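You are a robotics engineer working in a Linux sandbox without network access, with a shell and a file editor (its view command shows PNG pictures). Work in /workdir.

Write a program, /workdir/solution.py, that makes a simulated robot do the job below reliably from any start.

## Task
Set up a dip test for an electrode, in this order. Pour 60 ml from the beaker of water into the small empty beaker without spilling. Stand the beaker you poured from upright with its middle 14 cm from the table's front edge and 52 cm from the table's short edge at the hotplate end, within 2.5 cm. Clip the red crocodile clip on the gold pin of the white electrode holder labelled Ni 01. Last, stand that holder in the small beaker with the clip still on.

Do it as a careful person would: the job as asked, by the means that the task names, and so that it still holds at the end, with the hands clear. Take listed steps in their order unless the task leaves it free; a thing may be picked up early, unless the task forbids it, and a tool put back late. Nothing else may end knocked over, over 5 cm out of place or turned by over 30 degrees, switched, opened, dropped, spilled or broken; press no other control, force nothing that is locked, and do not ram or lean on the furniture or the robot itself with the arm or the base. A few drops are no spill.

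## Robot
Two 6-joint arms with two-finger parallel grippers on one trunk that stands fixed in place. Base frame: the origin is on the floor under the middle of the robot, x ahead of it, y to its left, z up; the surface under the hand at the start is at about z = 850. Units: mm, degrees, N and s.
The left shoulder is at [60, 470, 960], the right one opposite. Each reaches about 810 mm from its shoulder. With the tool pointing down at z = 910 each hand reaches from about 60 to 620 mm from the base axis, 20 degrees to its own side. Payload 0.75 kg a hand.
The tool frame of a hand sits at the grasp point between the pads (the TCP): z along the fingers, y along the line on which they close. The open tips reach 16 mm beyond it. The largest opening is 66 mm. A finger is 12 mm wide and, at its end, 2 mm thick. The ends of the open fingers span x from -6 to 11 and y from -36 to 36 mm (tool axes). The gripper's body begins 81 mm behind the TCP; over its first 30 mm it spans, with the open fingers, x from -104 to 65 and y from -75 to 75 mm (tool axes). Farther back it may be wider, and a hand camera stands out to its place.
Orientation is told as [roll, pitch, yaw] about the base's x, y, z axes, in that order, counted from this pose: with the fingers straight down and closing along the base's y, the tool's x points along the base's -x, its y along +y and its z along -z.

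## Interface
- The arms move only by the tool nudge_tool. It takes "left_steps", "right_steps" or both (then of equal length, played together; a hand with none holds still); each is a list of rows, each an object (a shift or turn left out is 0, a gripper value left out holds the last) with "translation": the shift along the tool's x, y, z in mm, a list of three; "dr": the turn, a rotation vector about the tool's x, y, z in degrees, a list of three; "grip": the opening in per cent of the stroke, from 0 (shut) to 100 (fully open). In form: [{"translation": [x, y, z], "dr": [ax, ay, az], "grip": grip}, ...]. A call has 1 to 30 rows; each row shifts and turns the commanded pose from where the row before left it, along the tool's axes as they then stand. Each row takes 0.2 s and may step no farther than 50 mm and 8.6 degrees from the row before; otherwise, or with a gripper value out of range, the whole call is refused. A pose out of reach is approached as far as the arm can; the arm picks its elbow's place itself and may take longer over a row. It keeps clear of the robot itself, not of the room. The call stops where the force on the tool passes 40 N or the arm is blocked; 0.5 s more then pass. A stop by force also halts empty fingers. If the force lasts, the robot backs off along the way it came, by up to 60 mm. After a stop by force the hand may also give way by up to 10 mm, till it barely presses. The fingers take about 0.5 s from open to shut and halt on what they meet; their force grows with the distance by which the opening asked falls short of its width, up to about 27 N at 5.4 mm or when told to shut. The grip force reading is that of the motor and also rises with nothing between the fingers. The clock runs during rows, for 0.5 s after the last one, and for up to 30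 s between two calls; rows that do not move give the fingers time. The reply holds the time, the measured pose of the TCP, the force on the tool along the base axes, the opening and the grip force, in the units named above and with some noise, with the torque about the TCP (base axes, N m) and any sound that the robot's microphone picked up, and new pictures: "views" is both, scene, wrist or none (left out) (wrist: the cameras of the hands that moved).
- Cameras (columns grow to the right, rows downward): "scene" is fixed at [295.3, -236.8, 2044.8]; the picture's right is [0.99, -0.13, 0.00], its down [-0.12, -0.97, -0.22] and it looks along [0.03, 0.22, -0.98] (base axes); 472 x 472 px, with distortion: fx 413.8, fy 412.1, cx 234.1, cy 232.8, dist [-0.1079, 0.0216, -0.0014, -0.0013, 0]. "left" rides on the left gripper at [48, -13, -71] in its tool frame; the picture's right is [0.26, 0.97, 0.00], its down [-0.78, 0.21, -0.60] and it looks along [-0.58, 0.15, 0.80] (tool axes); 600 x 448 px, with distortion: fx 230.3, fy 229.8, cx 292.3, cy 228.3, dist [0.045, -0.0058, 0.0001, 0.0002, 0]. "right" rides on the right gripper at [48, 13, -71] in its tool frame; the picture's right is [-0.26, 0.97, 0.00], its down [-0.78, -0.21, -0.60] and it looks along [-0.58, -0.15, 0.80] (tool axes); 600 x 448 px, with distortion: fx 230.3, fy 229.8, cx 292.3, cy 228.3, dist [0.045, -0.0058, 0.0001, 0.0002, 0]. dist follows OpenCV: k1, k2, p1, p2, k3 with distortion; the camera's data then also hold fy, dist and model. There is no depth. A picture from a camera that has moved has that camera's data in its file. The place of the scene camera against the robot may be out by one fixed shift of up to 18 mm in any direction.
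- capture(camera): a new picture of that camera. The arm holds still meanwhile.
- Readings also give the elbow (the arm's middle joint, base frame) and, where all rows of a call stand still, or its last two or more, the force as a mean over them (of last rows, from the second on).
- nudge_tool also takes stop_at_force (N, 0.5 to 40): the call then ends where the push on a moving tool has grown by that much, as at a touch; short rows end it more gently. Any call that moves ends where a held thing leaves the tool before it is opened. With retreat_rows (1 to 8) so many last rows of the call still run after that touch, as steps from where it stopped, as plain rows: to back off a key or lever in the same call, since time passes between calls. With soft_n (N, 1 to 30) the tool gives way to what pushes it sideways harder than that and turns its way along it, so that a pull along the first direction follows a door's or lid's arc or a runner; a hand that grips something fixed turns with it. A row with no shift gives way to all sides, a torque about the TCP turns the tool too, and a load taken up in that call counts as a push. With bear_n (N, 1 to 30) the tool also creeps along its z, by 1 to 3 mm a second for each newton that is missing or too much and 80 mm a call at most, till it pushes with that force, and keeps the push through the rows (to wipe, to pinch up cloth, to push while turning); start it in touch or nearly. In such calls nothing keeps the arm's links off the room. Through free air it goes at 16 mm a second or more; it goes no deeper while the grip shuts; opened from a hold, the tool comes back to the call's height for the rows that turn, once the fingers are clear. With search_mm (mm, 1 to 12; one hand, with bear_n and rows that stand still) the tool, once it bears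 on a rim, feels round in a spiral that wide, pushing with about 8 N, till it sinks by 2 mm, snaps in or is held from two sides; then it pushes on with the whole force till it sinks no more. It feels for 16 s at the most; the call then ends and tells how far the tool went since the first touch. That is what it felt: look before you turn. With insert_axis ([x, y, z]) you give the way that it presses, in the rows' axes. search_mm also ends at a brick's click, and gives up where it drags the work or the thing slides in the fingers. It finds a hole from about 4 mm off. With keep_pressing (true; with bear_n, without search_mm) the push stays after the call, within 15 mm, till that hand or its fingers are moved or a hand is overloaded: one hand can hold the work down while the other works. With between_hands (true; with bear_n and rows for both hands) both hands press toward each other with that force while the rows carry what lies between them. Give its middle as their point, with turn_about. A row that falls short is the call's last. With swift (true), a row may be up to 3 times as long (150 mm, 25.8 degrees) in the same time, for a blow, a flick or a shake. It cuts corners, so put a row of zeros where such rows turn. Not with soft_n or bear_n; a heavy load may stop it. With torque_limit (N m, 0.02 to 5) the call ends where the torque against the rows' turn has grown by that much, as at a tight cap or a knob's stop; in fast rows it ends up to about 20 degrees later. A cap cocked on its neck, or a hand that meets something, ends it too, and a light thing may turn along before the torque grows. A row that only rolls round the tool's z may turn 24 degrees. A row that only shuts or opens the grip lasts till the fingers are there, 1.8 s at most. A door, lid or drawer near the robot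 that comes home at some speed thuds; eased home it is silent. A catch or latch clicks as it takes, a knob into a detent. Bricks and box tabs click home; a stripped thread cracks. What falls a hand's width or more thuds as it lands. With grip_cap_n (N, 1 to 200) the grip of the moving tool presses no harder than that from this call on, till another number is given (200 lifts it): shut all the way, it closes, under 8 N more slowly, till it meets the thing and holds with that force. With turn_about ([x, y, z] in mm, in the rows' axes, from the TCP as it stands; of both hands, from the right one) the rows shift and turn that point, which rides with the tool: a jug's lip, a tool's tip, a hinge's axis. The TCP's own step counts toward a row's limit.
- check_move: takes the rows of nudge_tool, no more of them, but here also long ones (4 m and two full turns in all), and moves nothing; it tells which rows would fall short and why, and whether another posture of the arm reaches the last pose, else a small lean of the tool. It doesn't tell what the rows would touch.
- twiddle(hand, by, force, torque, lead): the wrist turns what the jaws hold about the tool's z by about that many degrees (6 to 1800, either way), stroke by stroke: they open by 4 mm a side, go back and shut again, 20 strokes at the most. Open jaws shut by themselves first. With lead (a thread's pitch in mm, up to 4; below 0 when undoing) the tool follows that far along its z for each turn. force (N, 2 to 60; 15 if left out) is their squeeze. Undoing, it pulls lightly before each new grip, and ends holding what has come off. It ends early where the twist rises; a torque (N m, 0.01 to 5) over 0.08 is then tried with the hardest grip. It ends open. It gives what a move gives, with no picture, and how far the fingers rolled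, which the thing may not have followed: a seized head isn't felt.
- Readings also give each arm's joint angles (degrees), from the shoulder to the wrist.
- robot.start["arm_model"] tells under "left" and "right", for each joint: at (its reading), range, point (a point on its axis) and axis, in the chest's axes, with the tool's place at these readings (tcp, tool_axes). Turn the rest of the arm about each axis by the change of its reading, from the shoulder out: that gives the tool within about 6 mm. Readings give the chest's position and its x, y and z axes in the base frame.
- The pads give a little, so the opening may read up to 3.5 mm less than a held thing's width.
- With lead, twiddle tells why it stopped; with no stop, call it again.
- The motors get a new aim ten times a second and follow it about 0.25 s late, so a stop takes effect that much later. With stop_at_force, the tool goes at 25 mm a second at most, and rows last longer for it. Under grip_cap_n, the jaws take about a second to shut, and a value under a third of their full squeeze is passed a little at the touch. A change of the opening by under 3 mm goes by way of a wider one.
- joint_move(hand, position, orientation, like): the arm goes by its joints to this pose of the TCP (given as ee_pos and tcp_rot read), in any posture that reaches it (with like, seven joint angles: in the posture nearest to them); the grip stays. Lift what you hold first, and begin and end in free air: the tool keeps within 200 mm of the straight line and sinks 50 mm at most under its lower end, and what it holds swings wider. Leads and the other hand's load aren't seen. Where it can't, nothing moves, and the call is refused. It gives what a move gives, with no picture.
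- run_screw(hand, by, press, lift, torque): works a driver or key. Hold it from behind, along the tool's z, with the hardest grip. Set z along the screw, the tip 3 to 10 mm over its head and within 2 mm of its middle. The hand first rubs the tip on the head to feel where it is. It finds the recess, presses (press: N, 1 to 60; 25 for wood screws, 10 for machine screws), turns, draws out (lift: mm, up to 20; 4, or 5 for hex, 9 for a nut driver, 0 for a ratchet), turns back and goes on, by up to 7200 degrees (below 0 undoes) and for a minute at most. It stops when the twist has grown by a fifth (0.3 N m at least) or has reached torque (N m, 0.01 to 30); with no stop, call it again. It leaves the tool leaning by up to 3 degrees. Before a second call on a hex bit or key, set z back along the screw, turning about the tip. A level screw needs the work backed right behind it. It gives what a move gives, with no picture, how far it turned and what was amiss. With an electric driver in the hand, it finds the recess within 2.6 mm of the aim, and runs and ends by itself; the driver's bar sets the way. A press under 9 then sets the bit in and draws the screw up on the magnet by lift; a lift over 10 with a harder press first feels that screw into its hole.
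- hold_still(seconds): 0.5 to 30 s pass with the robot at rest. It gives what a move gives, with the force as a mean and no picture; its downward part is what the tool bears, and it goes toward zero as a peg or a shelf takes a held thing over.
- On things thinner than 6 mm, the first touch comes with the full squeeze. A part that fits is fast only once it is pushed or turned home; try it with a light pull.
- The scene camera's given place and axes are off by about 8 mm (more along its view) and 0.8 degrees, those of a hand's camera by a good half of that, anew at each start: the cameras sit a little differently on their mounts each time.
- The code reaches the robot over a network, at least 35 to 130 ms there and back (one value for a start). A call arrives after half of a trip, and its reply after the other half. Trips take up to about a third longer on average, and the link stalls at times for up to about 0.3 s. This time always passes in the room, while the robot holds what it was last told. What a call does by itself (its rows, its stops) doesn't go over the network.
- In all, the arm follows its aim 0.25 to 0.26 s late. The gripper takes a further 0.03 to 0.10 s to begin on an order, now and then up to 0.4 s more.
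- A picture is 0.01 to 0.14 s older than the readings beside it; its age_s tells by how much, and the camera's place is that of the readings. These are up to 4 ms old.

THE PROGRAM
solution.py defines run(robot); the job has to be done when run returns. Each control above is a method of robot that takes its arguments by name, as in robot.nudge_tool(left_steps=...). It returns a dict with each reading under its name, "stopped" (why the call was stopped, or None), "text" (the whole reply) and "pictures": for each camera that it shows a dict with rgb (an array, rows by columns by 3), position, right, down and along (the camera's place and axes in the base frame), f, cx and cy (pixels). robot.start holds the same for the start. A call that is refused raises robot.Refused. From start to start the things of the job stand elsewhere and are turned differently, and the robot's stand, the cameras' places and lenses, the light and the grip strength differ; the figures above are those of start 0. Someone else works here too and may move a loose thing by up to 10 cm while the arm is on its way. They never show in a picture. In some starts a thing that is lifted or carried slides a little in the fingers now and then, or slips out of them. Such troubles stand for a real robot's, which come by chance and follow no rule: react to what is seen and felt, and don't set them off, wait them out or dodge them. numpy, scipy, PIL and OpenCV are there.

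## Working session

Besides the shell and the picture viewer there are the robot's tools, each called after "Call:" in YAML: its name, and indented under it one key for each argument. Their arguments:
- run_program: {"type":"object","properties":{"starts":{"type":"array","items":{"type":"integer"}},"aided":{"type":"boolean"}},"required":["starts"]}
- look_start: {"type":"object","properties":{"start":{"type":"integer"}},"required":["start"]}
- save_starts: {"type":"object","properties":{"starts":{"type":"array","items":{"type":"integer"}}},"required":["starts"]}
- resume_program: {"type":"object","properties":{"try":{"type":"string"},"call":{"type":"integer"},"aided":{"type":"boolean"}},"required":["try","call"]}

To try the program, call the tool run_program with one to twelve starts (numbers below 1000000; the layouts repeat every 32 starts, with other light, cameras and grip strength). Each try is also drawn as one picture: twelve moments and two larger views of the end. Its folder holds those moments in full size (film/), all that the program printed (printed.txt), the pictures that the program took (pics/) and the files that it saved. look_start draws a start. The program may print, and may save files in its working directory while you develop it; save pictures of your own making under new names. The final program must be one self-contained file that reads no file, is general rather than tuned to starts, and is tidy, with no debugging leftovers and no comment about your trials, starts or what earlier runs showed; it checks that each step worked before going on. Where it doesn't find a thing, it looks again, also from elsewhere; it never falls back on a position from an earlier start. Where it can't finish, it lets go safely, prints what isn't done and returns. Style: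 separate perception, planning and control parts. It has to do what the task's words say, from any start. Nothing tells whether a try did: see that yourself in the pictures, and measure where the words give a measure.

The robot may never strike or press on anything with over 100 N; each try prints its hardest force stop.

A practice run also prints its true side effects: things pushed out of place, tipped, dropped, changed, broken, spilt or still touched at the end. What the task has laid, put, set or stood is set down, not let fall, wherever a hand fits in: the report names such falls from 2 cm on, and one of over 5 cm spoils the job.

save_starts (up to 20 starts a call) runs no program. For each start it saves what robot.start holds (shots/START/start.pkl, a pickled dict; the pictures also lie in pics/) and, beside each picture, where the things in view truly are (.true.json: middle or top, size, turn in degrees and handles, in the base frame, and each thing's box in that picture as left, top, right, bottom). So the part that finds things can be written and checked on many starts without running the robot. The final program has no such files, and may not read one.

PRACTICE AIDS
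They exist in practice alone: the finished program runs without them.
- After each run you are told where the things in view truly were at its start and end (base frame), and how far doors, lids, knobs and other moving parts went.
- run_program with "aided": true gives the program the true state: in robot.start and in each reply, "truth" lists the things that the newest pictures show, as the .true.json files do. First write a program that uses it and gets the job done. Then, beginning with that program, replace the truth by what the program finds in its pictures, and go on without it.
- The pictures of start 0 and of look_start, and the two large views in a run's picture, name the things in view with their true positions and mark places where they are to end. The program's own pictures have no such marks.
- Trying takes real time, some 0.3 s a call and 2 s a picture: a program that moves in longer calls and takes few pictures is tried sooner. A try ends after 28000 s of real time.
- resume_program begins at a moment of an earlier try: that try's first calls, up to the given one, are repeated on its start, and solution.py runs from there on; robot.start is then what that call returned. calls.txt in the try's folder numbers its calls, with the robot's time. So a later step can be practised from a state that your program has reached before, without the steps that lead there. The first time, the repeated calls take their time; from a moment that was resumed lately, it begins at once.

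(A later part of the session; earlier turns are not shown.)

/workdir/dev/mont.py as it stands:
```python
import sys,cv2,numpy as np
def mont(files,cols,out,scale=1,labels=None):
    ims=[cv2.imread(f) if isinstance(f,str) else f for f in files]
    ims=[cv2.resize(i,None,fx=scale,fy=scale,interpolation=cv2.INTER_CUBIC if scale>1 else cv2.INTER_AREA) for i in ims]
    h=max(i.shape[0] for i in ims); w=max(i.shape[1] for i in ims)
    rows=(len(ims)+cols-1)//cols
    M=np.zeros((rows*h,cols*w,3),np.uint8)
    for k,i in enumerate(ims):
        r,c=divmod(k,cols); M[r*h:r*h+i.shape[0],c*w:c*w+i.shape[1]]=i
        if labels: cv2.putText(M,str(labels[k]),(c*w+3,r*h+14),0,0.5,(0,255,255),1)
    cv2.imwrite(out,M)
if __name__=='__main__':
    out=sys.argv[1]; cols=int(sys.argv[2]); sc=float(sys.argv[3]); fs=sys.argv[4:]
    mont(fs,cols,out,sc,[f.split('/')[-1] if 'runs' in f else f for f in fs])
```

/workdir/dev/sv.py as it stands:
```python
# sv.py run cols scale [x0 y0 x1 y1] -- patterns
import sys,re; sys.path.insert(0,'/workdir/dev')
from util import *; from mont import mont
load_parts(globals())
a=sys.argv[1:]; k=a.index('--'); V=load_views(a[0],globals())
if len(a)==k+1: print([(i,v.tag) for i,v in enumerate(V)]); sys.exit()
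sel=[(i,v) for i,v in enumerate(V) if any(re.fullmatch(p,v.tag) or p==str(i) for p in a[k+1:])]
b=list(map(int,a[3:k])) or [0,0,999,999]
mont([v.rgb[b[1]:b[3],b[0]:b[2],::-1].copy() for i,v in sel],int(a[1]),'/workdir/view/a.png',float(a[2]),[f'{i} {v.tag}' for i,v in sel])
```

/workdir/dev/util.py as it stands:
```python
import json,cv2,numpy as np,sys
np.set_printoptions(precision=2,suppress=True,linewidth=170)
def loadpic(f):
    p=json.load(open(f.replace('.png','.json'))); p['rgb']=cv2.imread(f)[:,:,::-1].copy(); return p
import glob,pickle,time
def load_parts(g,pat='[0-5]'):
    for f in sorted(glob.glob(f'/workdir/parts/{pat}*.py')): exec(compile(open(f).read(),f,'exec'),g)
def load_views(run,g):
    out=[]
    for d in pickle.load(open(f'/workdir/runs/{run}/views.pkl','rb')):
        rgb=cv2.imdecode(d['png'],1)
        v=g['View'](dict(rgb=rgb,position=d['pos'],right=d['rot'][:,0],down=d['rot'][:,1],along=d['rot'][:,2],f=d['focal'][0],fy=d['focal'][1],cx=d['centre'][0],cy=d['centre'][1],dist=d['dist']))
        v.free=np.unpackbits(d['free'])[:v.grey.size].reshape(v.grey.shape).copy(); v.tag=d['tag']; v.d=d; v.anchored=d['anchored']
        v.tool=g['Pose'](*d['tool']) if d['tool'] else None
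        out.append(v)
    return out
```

Call:
run_program:
  starts: [1,7,21,0,30]
  aided: true

```text
start 1: the program ran to its end; ended at 75 s after 48 calls; force stops 0; side effects: rinse beaker is still touched; picture: runs/011_start1/film.png
truly, at the start (base frame, mm): rinse beaker middle [550.0, 130.0, 892.0], turned -90.0 degrees; small beaker middle [461.0, 96.0, 886.0], turned 125.0 degrees; optical table front edge top [425.0, 80.0, 850.0], turned -90.0 degrees; red crocodile clip middle [571.0, -171.0, 855.0], turned 0.0 degrees; electrode holder middle [491.0, -90.0, 856.0], turned -90.0 degrees
truly, at the end (base frame, mm): rinse beaker middle [461.0, 171.0, 907.0], turned -91.0 degrees; small beaker middle [462.0, 90.0, 886.0], turned 118.0 degrees; optical table front edge top [425.0, 80.0, 850.0], turned -90.0 degrees; red crocodile clip middle [571.0, -171.0, 855.0], turned 0.0 degrees; electrode holder middle [491.0, -90.0, 856.0], turned -90.0 degrees; paper strip middle [748.0, -18.0, 850.0], its own corners [[719.0, 254.0, 850.0], [718.0, -291.0, 850.0], [776.0, -291.0, 850.0], [777.0, 254.0, 850.0]], 100% lying open; stirring speed knob middle [811.0, 407.0, 922.0], turned to 0.0 degrees (shut 0.0, open 280.0); heat knob middle [811.0, 453.0, 922.0], turned to 0.0 degrees (shut 0.0, open 280.0)
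truly, parts that move: stirring speed knob turns from 0 (shut) to 280 (open) degrees: 0 at the start, 0 to 0 on the way, 0 at the end; heat knob turns from 0 (shut) to 280 (open) degrees: 0 at the start, 0 to 0 on the way, 0 at the end
left [  0.6   0.2  -0.2  -1.5  -0.6  -0.6   0.5   0.7  -3.4   0.3  -0.2  -0.1  11.  -11.5  -1.7]
right [  0.    0.3  -0.2  -0.5  -1.    0.    4.7  -0.9  -1.1  -0.1   0.1  -0.    8.4 -11.1   0.8]
variant 1 2 grip 59.0 moved [ 0. -1.  0.]
tilt 55 [0. 0. 0.]

start 7: the program ran to its end; ended at 63 s after 44 calls; force stops 0; side effects: rinse beaker is still touched; rinse beaker does not stay where it was left; picture: runs/011_start7/film.png
truly, at the start (base frame, mm): rinse beaker middle [499.0, 94.0, 892.0], turned -92.0 degrees; small beaker middle [425.0, -29.0, 886.0], turned -71.0 degrees; optical table front edge top [375.0, 30.0, 850.0], turned -90.0 degrees; red crocodile clip middle [521.0, -221.0, 855.0], turned 0.0 degrees; electrode holder middle [441.0, -140.0, 856.0], turned -90.0 degrees
truly, at the end (base frame, mm): rinse beaker middle [427.0, 53.0, 909.0], turned -93.0 degrees; small beaker middle [425.0, -29.0, 886.0], turned -71.0 degrees; optical table front edge top [375.0, 30.0, 850.0], turned -90.0 degrees; red crocodile clip middle [521.0, -221.0, 855.0], turned 0.0 degrees; electrode holder middle [441.0, -140.0, 856.0], turned -90.0 degrees; paper strip middle [698.0, -68.0, 850.0], its own corners [[668.0, 204.0, 850.0], [669.0, -340.0, 850.0], [727.0, -340.0, 850.0], [726.0, 204.0, 850.0]], 100% lying open; red lead middle [595.0, -412.0, 852.0]; paper strip middle [821.0, -80.0, 850.0], its own corners [[795.0, 192.0, 850.0], [794.0, -352.0, 850.0], [848.0, -352.0, 850.0], [849.0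, 192.0, 850.0]], 100% lying open
truly, parts that move: stirring speed knob turns from 0 (shut) to 280 (open) degrees: 0 at the start, 0 to 0 on the way, 0 at the end; heat knob turns from 0 (shut) to 280 (open) degrees: 0 at the start, 0 to 0 on the way, 0 at the end
left [ -0.2  -0.1  -0.1   0.7   0.3   0.2  -3.9   1.1   7.6   0.1   0.1  -0.   14.  -11.5  -1.3]
right [ 0.2  0.2  0.1 -1.6  0.4  0.7 -0.8 -0.9  8.1  0.1  0.  -0.1 13.5 -8.5  1.1]
variant 1 8 grip 59.2 moved [ 0. -1.  0.]
tilt 57 [0. 0. 0.]

start 21: the program crashed; ended at 38 s after 28 calls; force stops 0; side effects: rinse beaker is still touched; picture: runs/011_start21/film.png
truly, at the start (base frame, mm): rinse beaker middle [478.0, 225.0, 892.0], turned -107.0 degrees; small beaker middle [393.0, 36.0, 886.0], turned 75.0 degrees; optical table front edge top [375.0, 80.0, 850.0], turned -90.0 degrees; red crocodile clip middle [521.0, -171.0, 855.0], turned 0.0 degrees; electrode holder middle [441.0, -90.0, 856.0], turned -90.0 degrees
truly, at the end (base frame, mm): rinse beaker middle [416.0, 115.0, 907.0], turned -108.0 degrees; small beaker middle [393.0, 36.0, 886.0], turned 75.0 degrees; optical table front edge top [375.0, 80.0, 850.0], turned -90.0 degrees; red crocodile clip middle [521.0, -171.0, 855.0], turned 0.0 degrees; electrode holder middle [441.0, -90.0, 856.0], turned -90.0 degrees; paper strip middle [698.0, -18.0, 850.0], its own corners [[669.0, 254.0, 850.0], [668.0, -291.0, 850.0], [726.0, -291.0, 850.0], [727.0, 254.0, 850.0]], 100% lying open; paper strip middle [821.0, -30.0, 850.0], its own corners [[795.0, 242.0, 850.0], [794.0, -303.0, 850.0], [848.0, -303.0, 850.0], [849.0, 242.0, 850.0]], 100% lying open; red lead middle [595.0, -362.0, 852.0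]
truly, parts that move: stirring speed knob turns from 0 (shut) to 280 (open) degrees: 0 at the start, 0 to 0 on the way, 0 at the end; heat knob turns from 0 (shut) to 280 (open) degrees: 0 at the start, 0 to 0 on the way, 0 at the end
left [  0.8   0.4  -0.3  -2.7   2.    0.1   3.7   1.4  -3.3  -0.3  -0.2  -0.   17.7 -14.9  -1. ]
right [ 0.6 -0.   0.1 -2.3 -0.6  4.2  1.4  5.5  2.6  0.  -0.  -0.1 11.3 -7.8  0. ]
variant 1 25 grip 59.0 moved [2. 0. 0.]
Traceback (most recent call last):
  File "solution.py", line 657, in run
    try: go(Spy(robot))
         ~~^^^^^^^^^^^^
  File "solution.py", line 688, in go
    L.move(pour(0),speed=50); L.move(*[pour(x) for x in (10,20,30)],speed=30,turn_speed=8); keep(L.look(),'L30'); L.settle(pour(30),2)
                              ~~~~~~^^^^^^^^^^^^^^^^^^^^^^^^^^^^^^^^^^^^^^^^^^^^^^^^^^^^^^
  File "solution.py", line 603, in move
    self.follow([stops[leg].toward(stops[leg + 1], place - leg) for leg, place in zip(legs, places)], **options)
    ~~~~~~~~~~~^^^^^^^^^^^^^^^^^^^^^^^^^^^^^^^^^^^^^^^^^^^^^^^^^^^^^^^^^^^^^^^^^^^^^^^^^^^^^^^^^^^^^^^^^^^^^^^^^
  File "solution.py", line 588, in follow
    aims, pushed = self.aims_for(poses)
                   ~~~~~~~~~~~~~^^^^^^^
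  File "solution.py", line 547, in aims_for
    raise Failure(f"the {self.side} arm can't reach {pose.pos.round()}")
<run_path>.Failure: the left arm can't reach [426.  98. 909.]

start 0: the program ran to its end; ended at 62 s after 49 calls; force stops 0; side effects: spilled 30 ml or g; rinse beaker is still touched; something was spilt; picture: runs/011_start0/film.png
truly, at the start (base frame, mm): rinse beaker middle [454.0, 157.0, 892.0], turned -161.0 degrees; small beaker middle [422.0, 42.0, 886.0], turned 31.0 degrees; optical table front edge top [325.0, 80.0, 850.0], turned -90.0 degrees; red crocodile clip middle [471.0, -171.0, 855.0], turned 0.0 degrees; electrode holder middle [391.0, -90.0, 856.0], turned -90.0 degrees
truly, at the end (base frame, mm): rinse beaker middle [423.0, 106.0, 897.0], turned -157.0 degrees; small beaker middle [424.0, 36.0, 886.0], turned 32.0 degrees; optical table front edge top [325.0, 80.0, 850.0], turned -90.0 degrees; red crocodile clip middle [471.0, -171.0, 855.0], turned 0.0 degrees; electrode holder middle [391.0, -90.0, 856.0], turned -90.0 degrees; paper strip middle [648.0, -18.0, 850.0], its own corners [[619.0, 254.0, 850.0], [618.0, -291.0, 850.0], [676.0, -291.0, 850.0], [677.0, 254.0, 850.0]], 100% lying open; paper strip middle [771.0, -30.0, 850.0], its own corners [[745.0, 242.0, 850.0], [744.0, -303.0, 850.0], [798.0, -303.0, 850.0], [799.0, 242.0, 850.0]], 100% lying open; red lead middle [545.0, -362.0, 852.0]; stirring speed knob middle [711.0, 407.0, 922.0], turned to 0.0 degrees (shut 0.0, open 280.0); electrode holder middle [839.0, 107.0, 870.0], turned 90.0 degrees; electrode holder middle [839.0, 123.0, 870.0], turned -90.0 degrees; electrode holder middle [839.0, 89.0, 870.0], turned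 90.0 degrees; electrode holder middle [839.0, 142.0, 870.0], turned 90.0 degrees; electrode holder middle [839.0, 70.0, 870.0], turned -90.0 degrees; electrode holder middle [839.0, 159.0, 870.0], turned -90.0 degrees; electrode holder middle [839.0, 53.0, 870.0], turned 90.0 degrees
truly, parts that move: stirring speed knob turns from 0 (shut) to 280 (open) degrees: 0 at the start, 0 to 0 on the way, 0 at the end; heat knob turns from 0 (shut) to 280 (open) degrees: 0 at the start, 0 to 0 on the way, 0 at the end; potentiostat power button slides from 0 (shut) to 2 (open) mm: -0 at the start, -0 to -0 on the way, -0 at the end
left [ -0.2  -0.3  -0.1   1.   -0.2   3.1   6.8   0.7  -6.5  -0.    0.   -0.   13.6 -11.2  -1.3]
right [  0.6   0.2   0.   -1.8   0.8   0.    3.6   2.7  -3.5  -0.   -0.   -0.1  15.3 -10.5   0.3]
variant 0 25 grip 59.3 moved [1. 0. 0.]
tilt 51 [ 2. -6.  0.]

start 30: the program crashed; ended at 56 s after 37 calls; force stops 1, the hardest at 40 N; side effects: rinse beaker tipped; rinse beaker is still touched; picture: runs/011_start30/film.png
truly, at the start (base frame, mm): rinse beaker middle [420.0, 230.0, 892.0], turned -105.0 degrees; small beaker middle [358.0, 25.0, 886.0], turned -140.0 degrees; optical table front edge top [375.0, 80.0, 850.0], turned -90.0 degrees; red crocodile clip middle [521.0, -171.0, 855.0], turned 0.0 degrees; electrode holder middle [441.0, -90.0, 856.0], turned -90.0 degrees
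truly, at the end (base frame, mm): rinse beaker middle [282.0, 55.0, 910.0], turned -111.0 degrees; small beaker middle [358.0, 25.0, 886.0], turned -140.0 degrees; optical table front edge top [375.0, 80.0, 850.0], turned -90.0 degrees; red crocodile clip middle [521.0, -171.0, 855.0], turned 0.0 degrees; electrode holder middle [441.0, -90.0, 856.0], turned -90.0 degrees; paper strip middle [698.0, -18.0, 850.0], its own corners [[669.0, 254.0, 850.0], [668.0, -291.0, 850.0], [726.0, -291.0, 850.0], [727.0, 254.0, 850.0]], 100% lying open; red lead middle [595.0, -362.0, 852.0]
truly, parts that move: stirring speed knob turns from 0 (shut) to 280 (open) degrees: 0 at the start, 0 to 0 on the way, 0 at the end; heat knob turns from 0 (shut) to 280 (open) degrees: 0 at the start, 0 to 0 on the way, 0 at the end
left [ -0.6  -0.2   0.1   1.8   0.6   5.7  -3.7   4.    3.2  -0.2  -0.1  -0.   15.7 -10.3  -1.5]
right [ -0.5   0.3  -0.3   2.1   1.3   2.4  -2.8   1.6  -0.2   0.3  -0.   -0.1  16.7 -14.3   1.1]
variant 0 8 grip 59.1 moved [1. 0. 0.]
  !! 37 stopped in row 13 (left hand): the force on the tool passed its limit at 40 N (the readings are from after the stop) (hand on the other arm); the commanded pose is now the measured one []
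Traceback (most recent call last):
  File "solution.py", line 657, in run
    try: go(Spy(robot))
         ~~^^^^^^^^^^^^
  File "solution.py", line 691, in go
    L.follow([pour(t) for t in ts]); keep(R.look(),'pour56',small=s)
    ~~~~~~~~^^^^^^^^^^^^^^^^^^^^^^^
  File "solution.py", line 592, in follow
    raise Failure(f"the {self.side} arm was stopped: {self.reply['stopped']}")
<run_path>.Failure: the left arm was stopped: stopped in row 13 (left hand): the force on the tool passed its limit at 40 N (the readings are from after the stop) (hand on the other arm); the commanded pose is now the measured one
```

```bash
cd /workdir; python3 dev/sv.py 011_start1 5 2 200 100 390 330 -- 'pour.*' 'held.*' 'after'; cp view/a.png view/b.png;  python3 dev/sv.py 011_start7 5 2 200 100 390 330 -- 'pour.*' 'held.*' 'after'; python3 dev/mont.py view/a.png 1 1 view/b.png view/a.png
```

```text
(no output)
```

View /workdir/view/a.png

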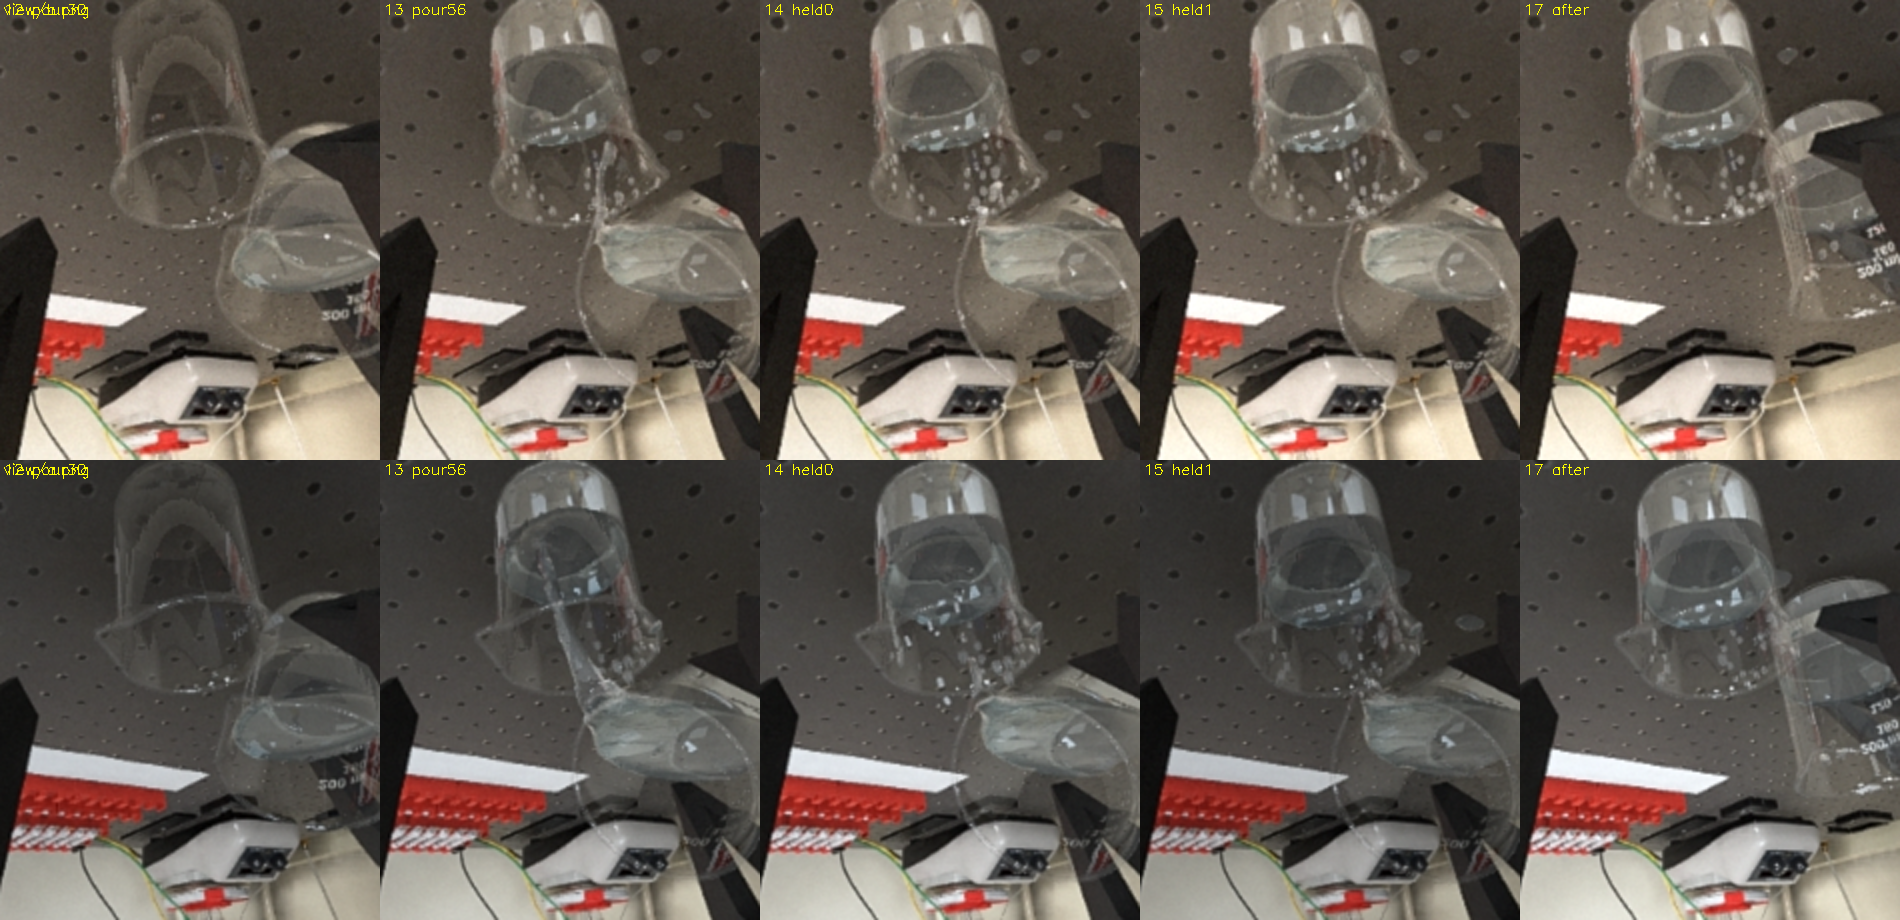

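```bash
cd /workdir; ls; ls parts dev; wc -l parts/* dev/*; cat parts/00_head.py parts/10_geometry.py
```

```text
dev
parts
pics
runs
shots
solution.py
start0
view
dev:
cal.pkl
crop.py
dev_common.py
e1.py
e2.py
e3.py
e4.py
e5.py
e6.py
e7.py
kin.py
lib0.py
ls.py
mont.py
sv.py
t1.py
t2.py
t3.py
t4.py
t5.py
t6.py
t7.py
util.py
vis.py

parts:
00_head.py
10_geometry.py
20_view.py
30_things.py
50_plan.py
60_arm.py
    29 parts/00_head.py
   124 parts/10_geometry.py
   206 parts/20_view.py
    20 parts/30_things.py
    29 parts/50_plan.py
   209 parts/60_arm.py
    73 dev/cal.pkl
    11 dev/crop.py
    37 dev/dev_common.py
    22 dev/e1.py
    28 dev/e2.py
     8 dev/e3.py
    25 dev/e4.py
    44 dev/e5.py
    48 dev/e6.py
    41 dev/e7.py
    54 dev/kin.py
    33 dev/lib0.py
    11 dev/ls.py
    14 dev/mont.py
     9 dev/sv.py
    17 dev/t1.py
    18 dev/t2.py
    19 dev/t3.py
    42 dev/t4.py
    64 dev/t5.py
    20 dev/t6.py
    19 dev/t7.py
    16 dev/util.py
   140 dev/vis.py
  1430 total
"""Set up a dip test for an electrode with two arms.

The left hand pours the water and stands the beaker at its place; the right hand
watches the water level, clips the lead on the holder and stands the holder in
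the small beaker. The arms' readings are only roughly true, so each hand is
calibrated against the table's hole lattice and against its own fingertips.

Lengths are in mm and angles in degrees. Places are told in the table frame: the
base frame, shifted by less than a hole pitch so that the holes lie on its lattice.
"""
import math
from dataclasses import dataclass

import cv2
import numpy as np
from scipy import ndimage
from scipy.optimize import least_squares
from scipy.spatial.transform import Rotation

TABLE_Z = 850.0
HOLE_PITCH = 25.0
STROKE = 66.0
UP = np.array([0.0, 0.0, 1.0])
TOOL_DOWN = np.diag([-1.0, 1.0, -1.0])


class Failure(Exception):
    """A step of the job could not be done."""


# ================================================================= geometry

def rotation(vector):
    """Rotation matrix of a rotation vector in degrees."""
    return cv2.Rodrigues(np.radians(np.asarray(vector, float)))[0]


def rotation_vector(matrix):
    return Rotation.from_matrix(matrix).as_rotvec(degrees=True)


def from_rpy(rpy):
    return Rotation.from_euler("xyz", rpy, degrees=True).as_matrix() @ TOOL_DOWN


def to_rpy(matrix):
    return Rotation.from_matrix(matrix @ TOOL_DOWN).as_euler("xyz", degrees=True)


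def norm(vector):
    return float(np.linalg.norm(vector))


def unit(vector):
    return np.asarray(vector, float) / norm(vector)


def heading(azimuth):
    """Level unit vector at this angle from the x axis."""
    return np.array([math.cos(math.radians(azimuth)), math.sin(math.radians(azimuth)), 0.0])


def azimuth_of(vector):
    return math.degrees(math.atan2(vector[1], vector[0]))


def wrap(angle):
    return (angle + 180.0) % 360.0 - 180.0


def at_height(point, height):
    """The point this high above the table, over the given one."""
    return np.array([point[0], point[1], TABLE_Z + height])


def tool_rotation(azimuth, lean=0.0):
    """Fingers down, then leaning this far toward the azimuth; they close across it."""
    return rotation([0, 0, azimuth]) @ rotation([0, -lean, 0]) @ TOOL_DOWN


@dataclass
class Pose:
    pos: np.ndarray
    rot: np.ndarray

    def apply(self, points):
        return np.asarray(points, float) @ self.rot.T + self.pos

    def local(self, points):
        return (np.asarray(points, float) - self.pos) @ self.rot

    def __matmul__(self, other):
        return Pose(self.apply(other.pos), self.rot @ other.rot)

    def inverse(self):
        return Pose(-self.pos @ self.rot, self.rot.T)

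    def shifted(self, shift):
        return Pose(self.pos + shift, self.rot)

    def turned(self, vector, about):
        turn = rotation(vector)
        return Pose(about + turn @ (self.pos - about), turn @ self.rot)

    def toward(self, other, share):
        turn = rotation_vector(other.rot @ self.rot.T)
        return Pose(self.pos + share * (other.pos - self.pos), rotation(share * turn) @ self.rot)

    def gap(self, other):
        """Distance and angle to another pose."""
        return norm(other.pos - self.pos), norm(rotation_vector(other.rot @ self.rot.T))


class Chain:
    """Kinematics of one arm as its motors read it, in the base frame."""

    def __init__(self, start, side):
        model = start["arm_model"][side]
        self.used = [i for i, axis in enumerate(model["axis"]) if norm(axis) > 0.5]
        chest = Pose(np.array(start["chest position"]), np.array(start["chest axes"]).T)
        self.axes = np.array([unit(chest.rot @ model["axis"][i]) for i in self.used])
        self.points = chest.apply(np.array(model["point"])[self.used])
        self.home = np.array(model["at"])[self.used]
        self.range = np.array(model["range"])[self.used]
        tool_axes = Rotation.from_matrix(chest.rot @ np.array(model["tool_axes"]).T).as_matrix()
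        self.tool = Pose(chest.apply(model["tcp"]), tool_axes)

    def links(self, q):
        """The tool's pose, and a point and the axis of each joint."""
        rot, shift = np.eye(3), np.zeros(3)
        points, axes = np.empty((6, 3)), np.empty((6, 3))
        for i, (axis, point) in enumerate(zip(self.axes, self.points)):
            points[i], axes[i] = rot @ point + shift, rot @ axis
            rot = rot @ rotation(axis * (q[i] - self.home[i]))
            shift = points[i] - rot @ point
        return Pose(shift, rot) @ self.tool, points, axes

    def forward(self, q):
        return self.links(q)[0]

    def inverse(self, pose, q):
        """The joint angles next to q that give this pose, and how far they miss it."""
        q = np.array(q, float)
        for _ in range(30):
            tool, points, axes = self.links(q)
            miss = np.concatenate([pose.pos - tool.pos, 3 * rotation_vector(pose.rot @ tool.rot.T)])
            if norm(miss) < 0.02:
                break
            jac = np.vstack([np.radians(np.cross(axes, tool.pos - points)).T, 3 * axes.T])
            change = np.linalg.solve(jac.T @ jac + 0.01 * np.eye(6), jac.T @ miss)
            q = np.clip(q + change * min(1, 20 / abs(change).max()), *self.range.T)
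        return q, norm(miss)
```

```bash
cd /workdir; cat parts/20_view.py parts/30_things.py parts/50_plan.py
```

```text
# =============================================================== perception

class View:
    """A picture with its lens and the camera's pose."""

    def __init__(self, picture):
        self.rgb = np.ascontiguousarray(picture["rgb"])
        axes = np.column_stack([picture["right"], picture["down"], picture["along"]])
        self.pose = Pose(np.array(picture["position"], float), Rotation.from_matrix(axes).as_matrix())
        self.focal = np.array([picture["f"], picture.get("fy", picture["f"])], float)
        self.centre = np.array([picture["cx"], picture["cy"]], float)
        self.dist = np.array(picture.get("dist", np.zeros(5)), float)
        self.grey = cv2.cvtColor(self.rgb, cv2.COLOR_RGB2GRAY).astype(np.float32)
        self.free = np.ones(self.grey.shape, np.uint8)

    def pixels_of(self, local):
        """Pixels of points in the camera's own frame; far outside for those it can't see."""
        depth = np.maximum(local[..., 2], 1e-6)
        x, y = local[..., 0] / depth, local[..., 1] / depth
        unseen = x * x + y * y > 3.2
        r2 = np.minimum(x * x + y * y, 3.2)
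        k1, k2, p1, p2, k3 = self.dist
        gain = 1 + r2 * (k1 + r2 * (k2 + r2 * k3))
        bent = np.stack([x * gain + 2 * p1 * x * y + p2 * (r2 + 2 * x * x),
                         y * gain + p1 * (r2 + 2 * y * y) + 2 * p2 * x * y], -1)
        return np.where(unseen[..., None], -1000.0, bent * self.focal + self.centre)

    def project(self, points):
        return self.pixels_of(self.pose.local(points))

    def local_rays(self, pixels):
        lens = np.array([[self.focal[0], 0, self.centre[0]], [0, self.focal[1], self.centre[1]], [0, 0, 1]])
        flat = cv2.undistortPointsIter(np.asarray(pixels, float).reshape(-1, 1, 2), lens, self.dist,
                                       None, None, (cv2.TERM_CRITERIA_COUNT, 20, 0))[:, 0]
        return np.column_stack([flat, np.ones(len(flat))])

    def rays(self, pixels):
        return self.local_rays(pixels) @ self.pose.rot.T

    def on_level(self, pixels, height):
        """Where the rays through these pixels meet the level plane this high above the table."""
        rays = self.rays(pixels)
        reach = (TABLE_Z + height - self.pose.pos[2]) / np.minimum(rays[:, 2], -1e-3)
        return self.pose.pos + rays * reach[:, None]

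    def sees(self, points):
        """Which points lie in the picture and clear of the camera's own fingers."""
        return pick(self.free, self.project(points), cv2.INTER_NEAREST, cv2.BORDER_CONSTANT) > 0

    def sample(self, image, points):
        return pick(image, self.project(points))


def pick(image, pixels, how=cv2.INTER_LINEAR, border=cv2.BORDER_REPLICATE):
    """Values of an image at an array of pixels of any shape."""
    flat = pixels.reshape(-1, 2).astype(np.float32)
    padded = np.resize(flat, (math.ceil(len(flat) / 512), 512, 2))
    values = cv2.remap(image, padded, None, how, borderMode=border).reshape(-1, *image.shape[2:])
    return values[:len(flat)].reshape(pixels.shape[:-1] + image.shape[2:])


def blurred(image, sigma):
    return cv2.GaussianBlur(image, (0, 0), sigma)


def level_patch(centre, half, step, height):
    """Points of a level square above the table: rows along x, columns along y."""
    ticks = np.arange(-half, half + step / 2, step)
    x, y = np.meshgrid(centre[0] + ticks, centre[1] + ticks, indexing="ij")
    return np.stack([x, y, np.full_like(x, TABLE_Z + height)], -1)


# ---- the hole lattice

def find_holes(view):
    """Pixels of the dark dots that look like the table's holes, and their contrast."""
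    patch = level_patch(view.pose.pos, np.clip(2.6 * (view.pose.pos[2] - TABLE_Z), 240, 380), 1.0, 0)
    pixels = view.project(patch)
    top = pick(blurred(view.grey, 0.6), pixels)
    seen = pick(view.free, pixels, cv2.INTER_NEAREST, cv2.BORDER_CONSTANT)
    ground = cv2.medianBlur(top.astype(np.uint8), 15).astype(np.float32)
    dark = blurred(np.clip((ground - top) / (ground + 8), 0, 1), 1.5)
    peak = (dark == cv2.dilate(dark, np.ones((13, 13)))) & (dark > 0.07) & (dark > 3.2 * cv2.blur(dark, (17, 17)))
    rows, cols = np.nonzero(peak & (cv2.erode(seen, np.ones((11, 11)), borderValue=0) > 0))
    if len(rows) == 0:
        return np.empty((0, 2)), np.empty(0)
    offsets = np.arange(-4, 5)
    windows = dark[rows[:, None, None] + offsets[:, None], cols[:, None, None] + offsets]
    weights = np.maximum(windows - 0.5 * dark[rows, cols][:, None, None], 0)
    points = patch[rows, cols]
    points[:, :2] += np.column_stack([weights.sum(2) @ offsets, weights.sum(1) @ offsets]) / weights.sum((1, 2))[:, None]
    return view.project(points), dark[rows, cols]


def table_spots(rays, camera):
    world = rays @ camera.rot.T
    return camera.pos[:2] + world[:, :2] * ((TABLE_Z - camera.pos[2]) / np.minimum(world[:, 2], -1e-3))[:, None]


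def improve_camera(rays, nodes, camera, prior):
    """One step toward the camera pose that puts the rays on these points of the table."""
    spots = table_spots(rays, camera)
    arms = np.column_stack([spots, np.full(len(spots), TABLE_Z)]) - camera.pos
    slide = np.zeros((len(rays), 2, 3))
    slide[:, 0, 0] = slide[:, 1, 1] = 1
    slide[:, :, 2] = -arms[:, :2] / arms[:, 2:]
    jac = np.concatenate([slide, slide @ np.radians(np.stack([np.cross(a, arms) for a in np.eye(3)], -1))], 2)
    miss = spots - nodes
    sigma = 0.4 + (arms ** 2).sum(1) / abs(arms[:, 2]) / 600
    weight = 1 / np.sqrt(sigma ** 2 + (miss ** 2).sum(1) / 2)
    tie = np.array([0.01, 0.01, 0.1, 0.2, 0.2, 0.2])
    off = np.concatenate([camera.pos - prior.pos, rotation_vector(camera.rot @ prior.rot.T)])
    change = -np.linalg.lstsq(np.vstack([(jac * weight[:, None, None]).reshape(-1, 6), np.diag(tie)]),
                              np.concatenate([(miss * weight[:, None]).ravel(), off * tie]), rcond=None)[0]
    return Pose(camera.pos + change[:3], rotation(change[3:]) @ camera.rot)


def grow_lattice(rays, seed, camera):
    """Match the dots to the lattice outward from one of them: the camera's pose and the matched dots."""
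    camera = prior = camera.shifted(-np.append(table_spots(rays, camera)[seed], 0))
    for radius, slack in ((42, 5.5), (62, 4.5), (90, 4), (130, 3.5), (200, 3), (700, 3), (700, 2.5)):
        spots = table_spots(rays, camera)
        nodes = np.round(spots / HOLE_PITCH) * HOLE_PITCH
        good = (np.linalg.norm(spots - nodes, axis=1) < slack) & (np.linalg.norm(spots, axis=1) < radius)
        if good.sum() < 4:
            return camera, np.zeros(len(rays), bool)
        for _ in range(2):
            camera = improve_camera(rays[good], nodes[good], camera, prior)
    return camera, np.linalg.norm(table_spots(rays, camera) - nodes, axis=1) < 1.5


def whole_steps(shift):
    """The lattice step nearest to a shift."""
    return np.append(np.round(np.asarray(shift)[:2] / HOLE_PITCH) * HOLE_PITCH, 0.0)


def pose_over_lattice(view):
    """The camera's pose that fits the holes, nearest to the view's own, and the pixels of these holes."""
    pixels, contrast = find_holes(view)
    if len(pixels) < 12:
        return None, pixels[:0]
    rays = view.local_rays(pixels)
    spots = table_spots(rays, view.pose)
    gaps = abs(spots[:, None] - spots[None])
    long, short = gaps.max(2), gaps.min(2)
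    neighbours = ((abs(long - HOLE_PITCH) < 4.5) & ((short < 4.5) | (abs(short - HOLE_PITCH) < 4.5))).sum(1)
    fits = [grow_lattice(rays, seed, view.pose) for seed in np.argsort(-(neighbours + contrast))[:5]]
    camera, matched = max(fits, key=lambda fit: fit[1].sum())
    if matched.sum() < max(14, 0.25 * len(pixels)):
        return None, pixels[:0]
    return camera.shifted(whole_steps(view.pose.pos - camera.pos)), pixels[matched]


# ---- the hand's own fingers

def finger_edges(opening):
    """The straight edges that outline each finger's end from its camera, in the tool frame."""
    near, far = np.array([8.7, opening / 2 + 1.7, 16.0]), np.array([-0.9, opening / 2 - 0.15, 16.0])
    edges = np.array([[near, near + [4.9, 10.5, -24.0]],
                      [far, far + [-12.3, 3.4, -35.0]],
                      [near - [0, 1.7, 0], far]])
    return np.concatenate([edges, edges * [1, -1, 1]])


def camera_shift_on_mount(views, mount):
    """How far the camera sits off its mount pose, from pictures that show the open fingers."""
    edges = finger_edges(STROKE)
    shares = [np.linspace(0.15, 0.9, count) for count in (12, 12, 4) * 2]
    points = np.vstack([a + share[:, None] * (b - a) for (a, b), share in zip(edges, shares)])
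    along = np.vstack([np.tile(unit(b - a), (len(share), 1)) for (a, b), share in zip(edges, shares)])
    logs = [np.log(view.grey + 15) for view in views]
    soft = {sigma: [blurred(image, sigma) for image in logs] for sigma in (2.5, 1.3, 0.9)}

    def search(centre, step, count, sigma):
        ticks = step * np.arange(-count, count + 1)
        shifts = centre + np.stack(np.meshgrid(ticks, ticks, ticks), -1).reshape(-1, 3)
        local = mount.local(points - shifts[:, None])
        pixels = views[0].pixels_of(local)
        tangent = views[0].pixels_of(local + along @ mount.rot) - pixels
        normal = sigma * tangent[..., ::-1] * [1, -1] / (np.linalg.norm(tangent, axis=-1, keepdims=True) + 1e-9)
        steps = [abs(pick(image, pixels + normal) - pick(image, pixels - normal)) for image in soft[sigma]]
        score = np.mean([np.sqrt(step / (step + 0.4)).mean(1) for step in steps], 0)
        order = np.argsort(-score)
        return shifts[order], score[order]

    starts = []
    for shift in search(np.zeros(3), 1.4, 11, 2.5)[0][:300]:
        if len(starts) < 8 and all(norm(shift - other) > 3 for other in starts):
            starts.append(shift)
    fits = [search(search(start, 0.5, 4, 1.3)[0][0], 0.15, 4, 0.9) for start in starts]
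    return max(fits, key=lambda fit: fit[1][0])[0][0]


def clear_of_fingers(view, mount, opening):
    """Mask of the picture's part that the hand's own fingers leave free."""
    free = np.ones(view.grey.shape, np.uint8)
    edges = finger_edges(opening)
    for near, far in (edges[:2], edges[3:5]):
        tips = view.pixels_of(mount.local([near[0], far[0]]))
        backs = view.pixels_of(mount.local([near[1], far[1]]))
        ends = [tip + 900 * unit(back - tip) for tip, back in zip(tips, backs)]
        corner = ends[0] + ends[1] - tips[0]
        cv2.fillPoly(free, [np.round([tips[0], ends[0], corner, ends[1], tips[1]]).astype(np.int32)], 0)
    return cv2.erode(free, np.ones((7, 7)), borderValue=0)


# ---- the beakers

@dataclass(frozen=True)
class BeakerKind:
    name: str
    radius: float
    rim: float
    height: float


WATER_BEAKER = BeakerKind("beaker of water", 30.0, 32.7, 84.0)
SMALL_BEAKER = BeakerKind("small beaker", 25.0, 27.3, 71.0)


@dataclass
class Beaker:
    kind: BeakerKind
    foot: np.ndarray


# ================================================================= planning

def hand_points(opening):
    """Points on the outside of the gripper, in the tool frame."""
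    points = []
    for back in np.linspace(0, 97, 17):
        xs = np.linspace(-1.5 - 0.36 * back, 9.5 + 0.22 * back + 0.15 * max(back - 35, 0), 6)
        for y in (opening / 2 + 0.09 * back, opening / 2 + 2 + 0.46 * back):
            points += [[x, side * y, 16 - back] for x in xs for side in (1, -1)]
    for z in (-81, -111):
        points += [[x, y, z] for x in np.linspace(-104, 65, 9) for y in np.linspace(-75, 75, 9)]
    points += [[x, y, -66] for x in (38, 60) for y in (-25, 0, 25)]
    points += [[*(50 * heading(angle))[:2], z] for angle in range(0, 360, 45) for z in (-140, -175, -210)]
    return np.array(points, float)


def beaker_points(kind):
    """Points on a beaker's outside, in its own frame."""
    rings = [(kind.radius + 1, z) for z in np.linspace(0, kind.height - 8, 12)] + [(kind.rim + 2, kind.height)]
    return np.array([radius * heading(angle) + z * UP for radius, z in rings for angle in range(0, 360, 10)])


def gap_to_beaker(points, beaker):
    """Least distance from the points to a standing beaker, spout included."""
    out = np.linalg.norm(points[..., :2] - beaker.foot[:2], axis=-1) - (beaker.kind.rim + 2)
    over = points[..., 2] - TABLE_Z - beaker.kind.height
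    return float(np.where((out > 0) & (over > 0), np.hypot(out, over), np.maximum(out, over)).min())
```

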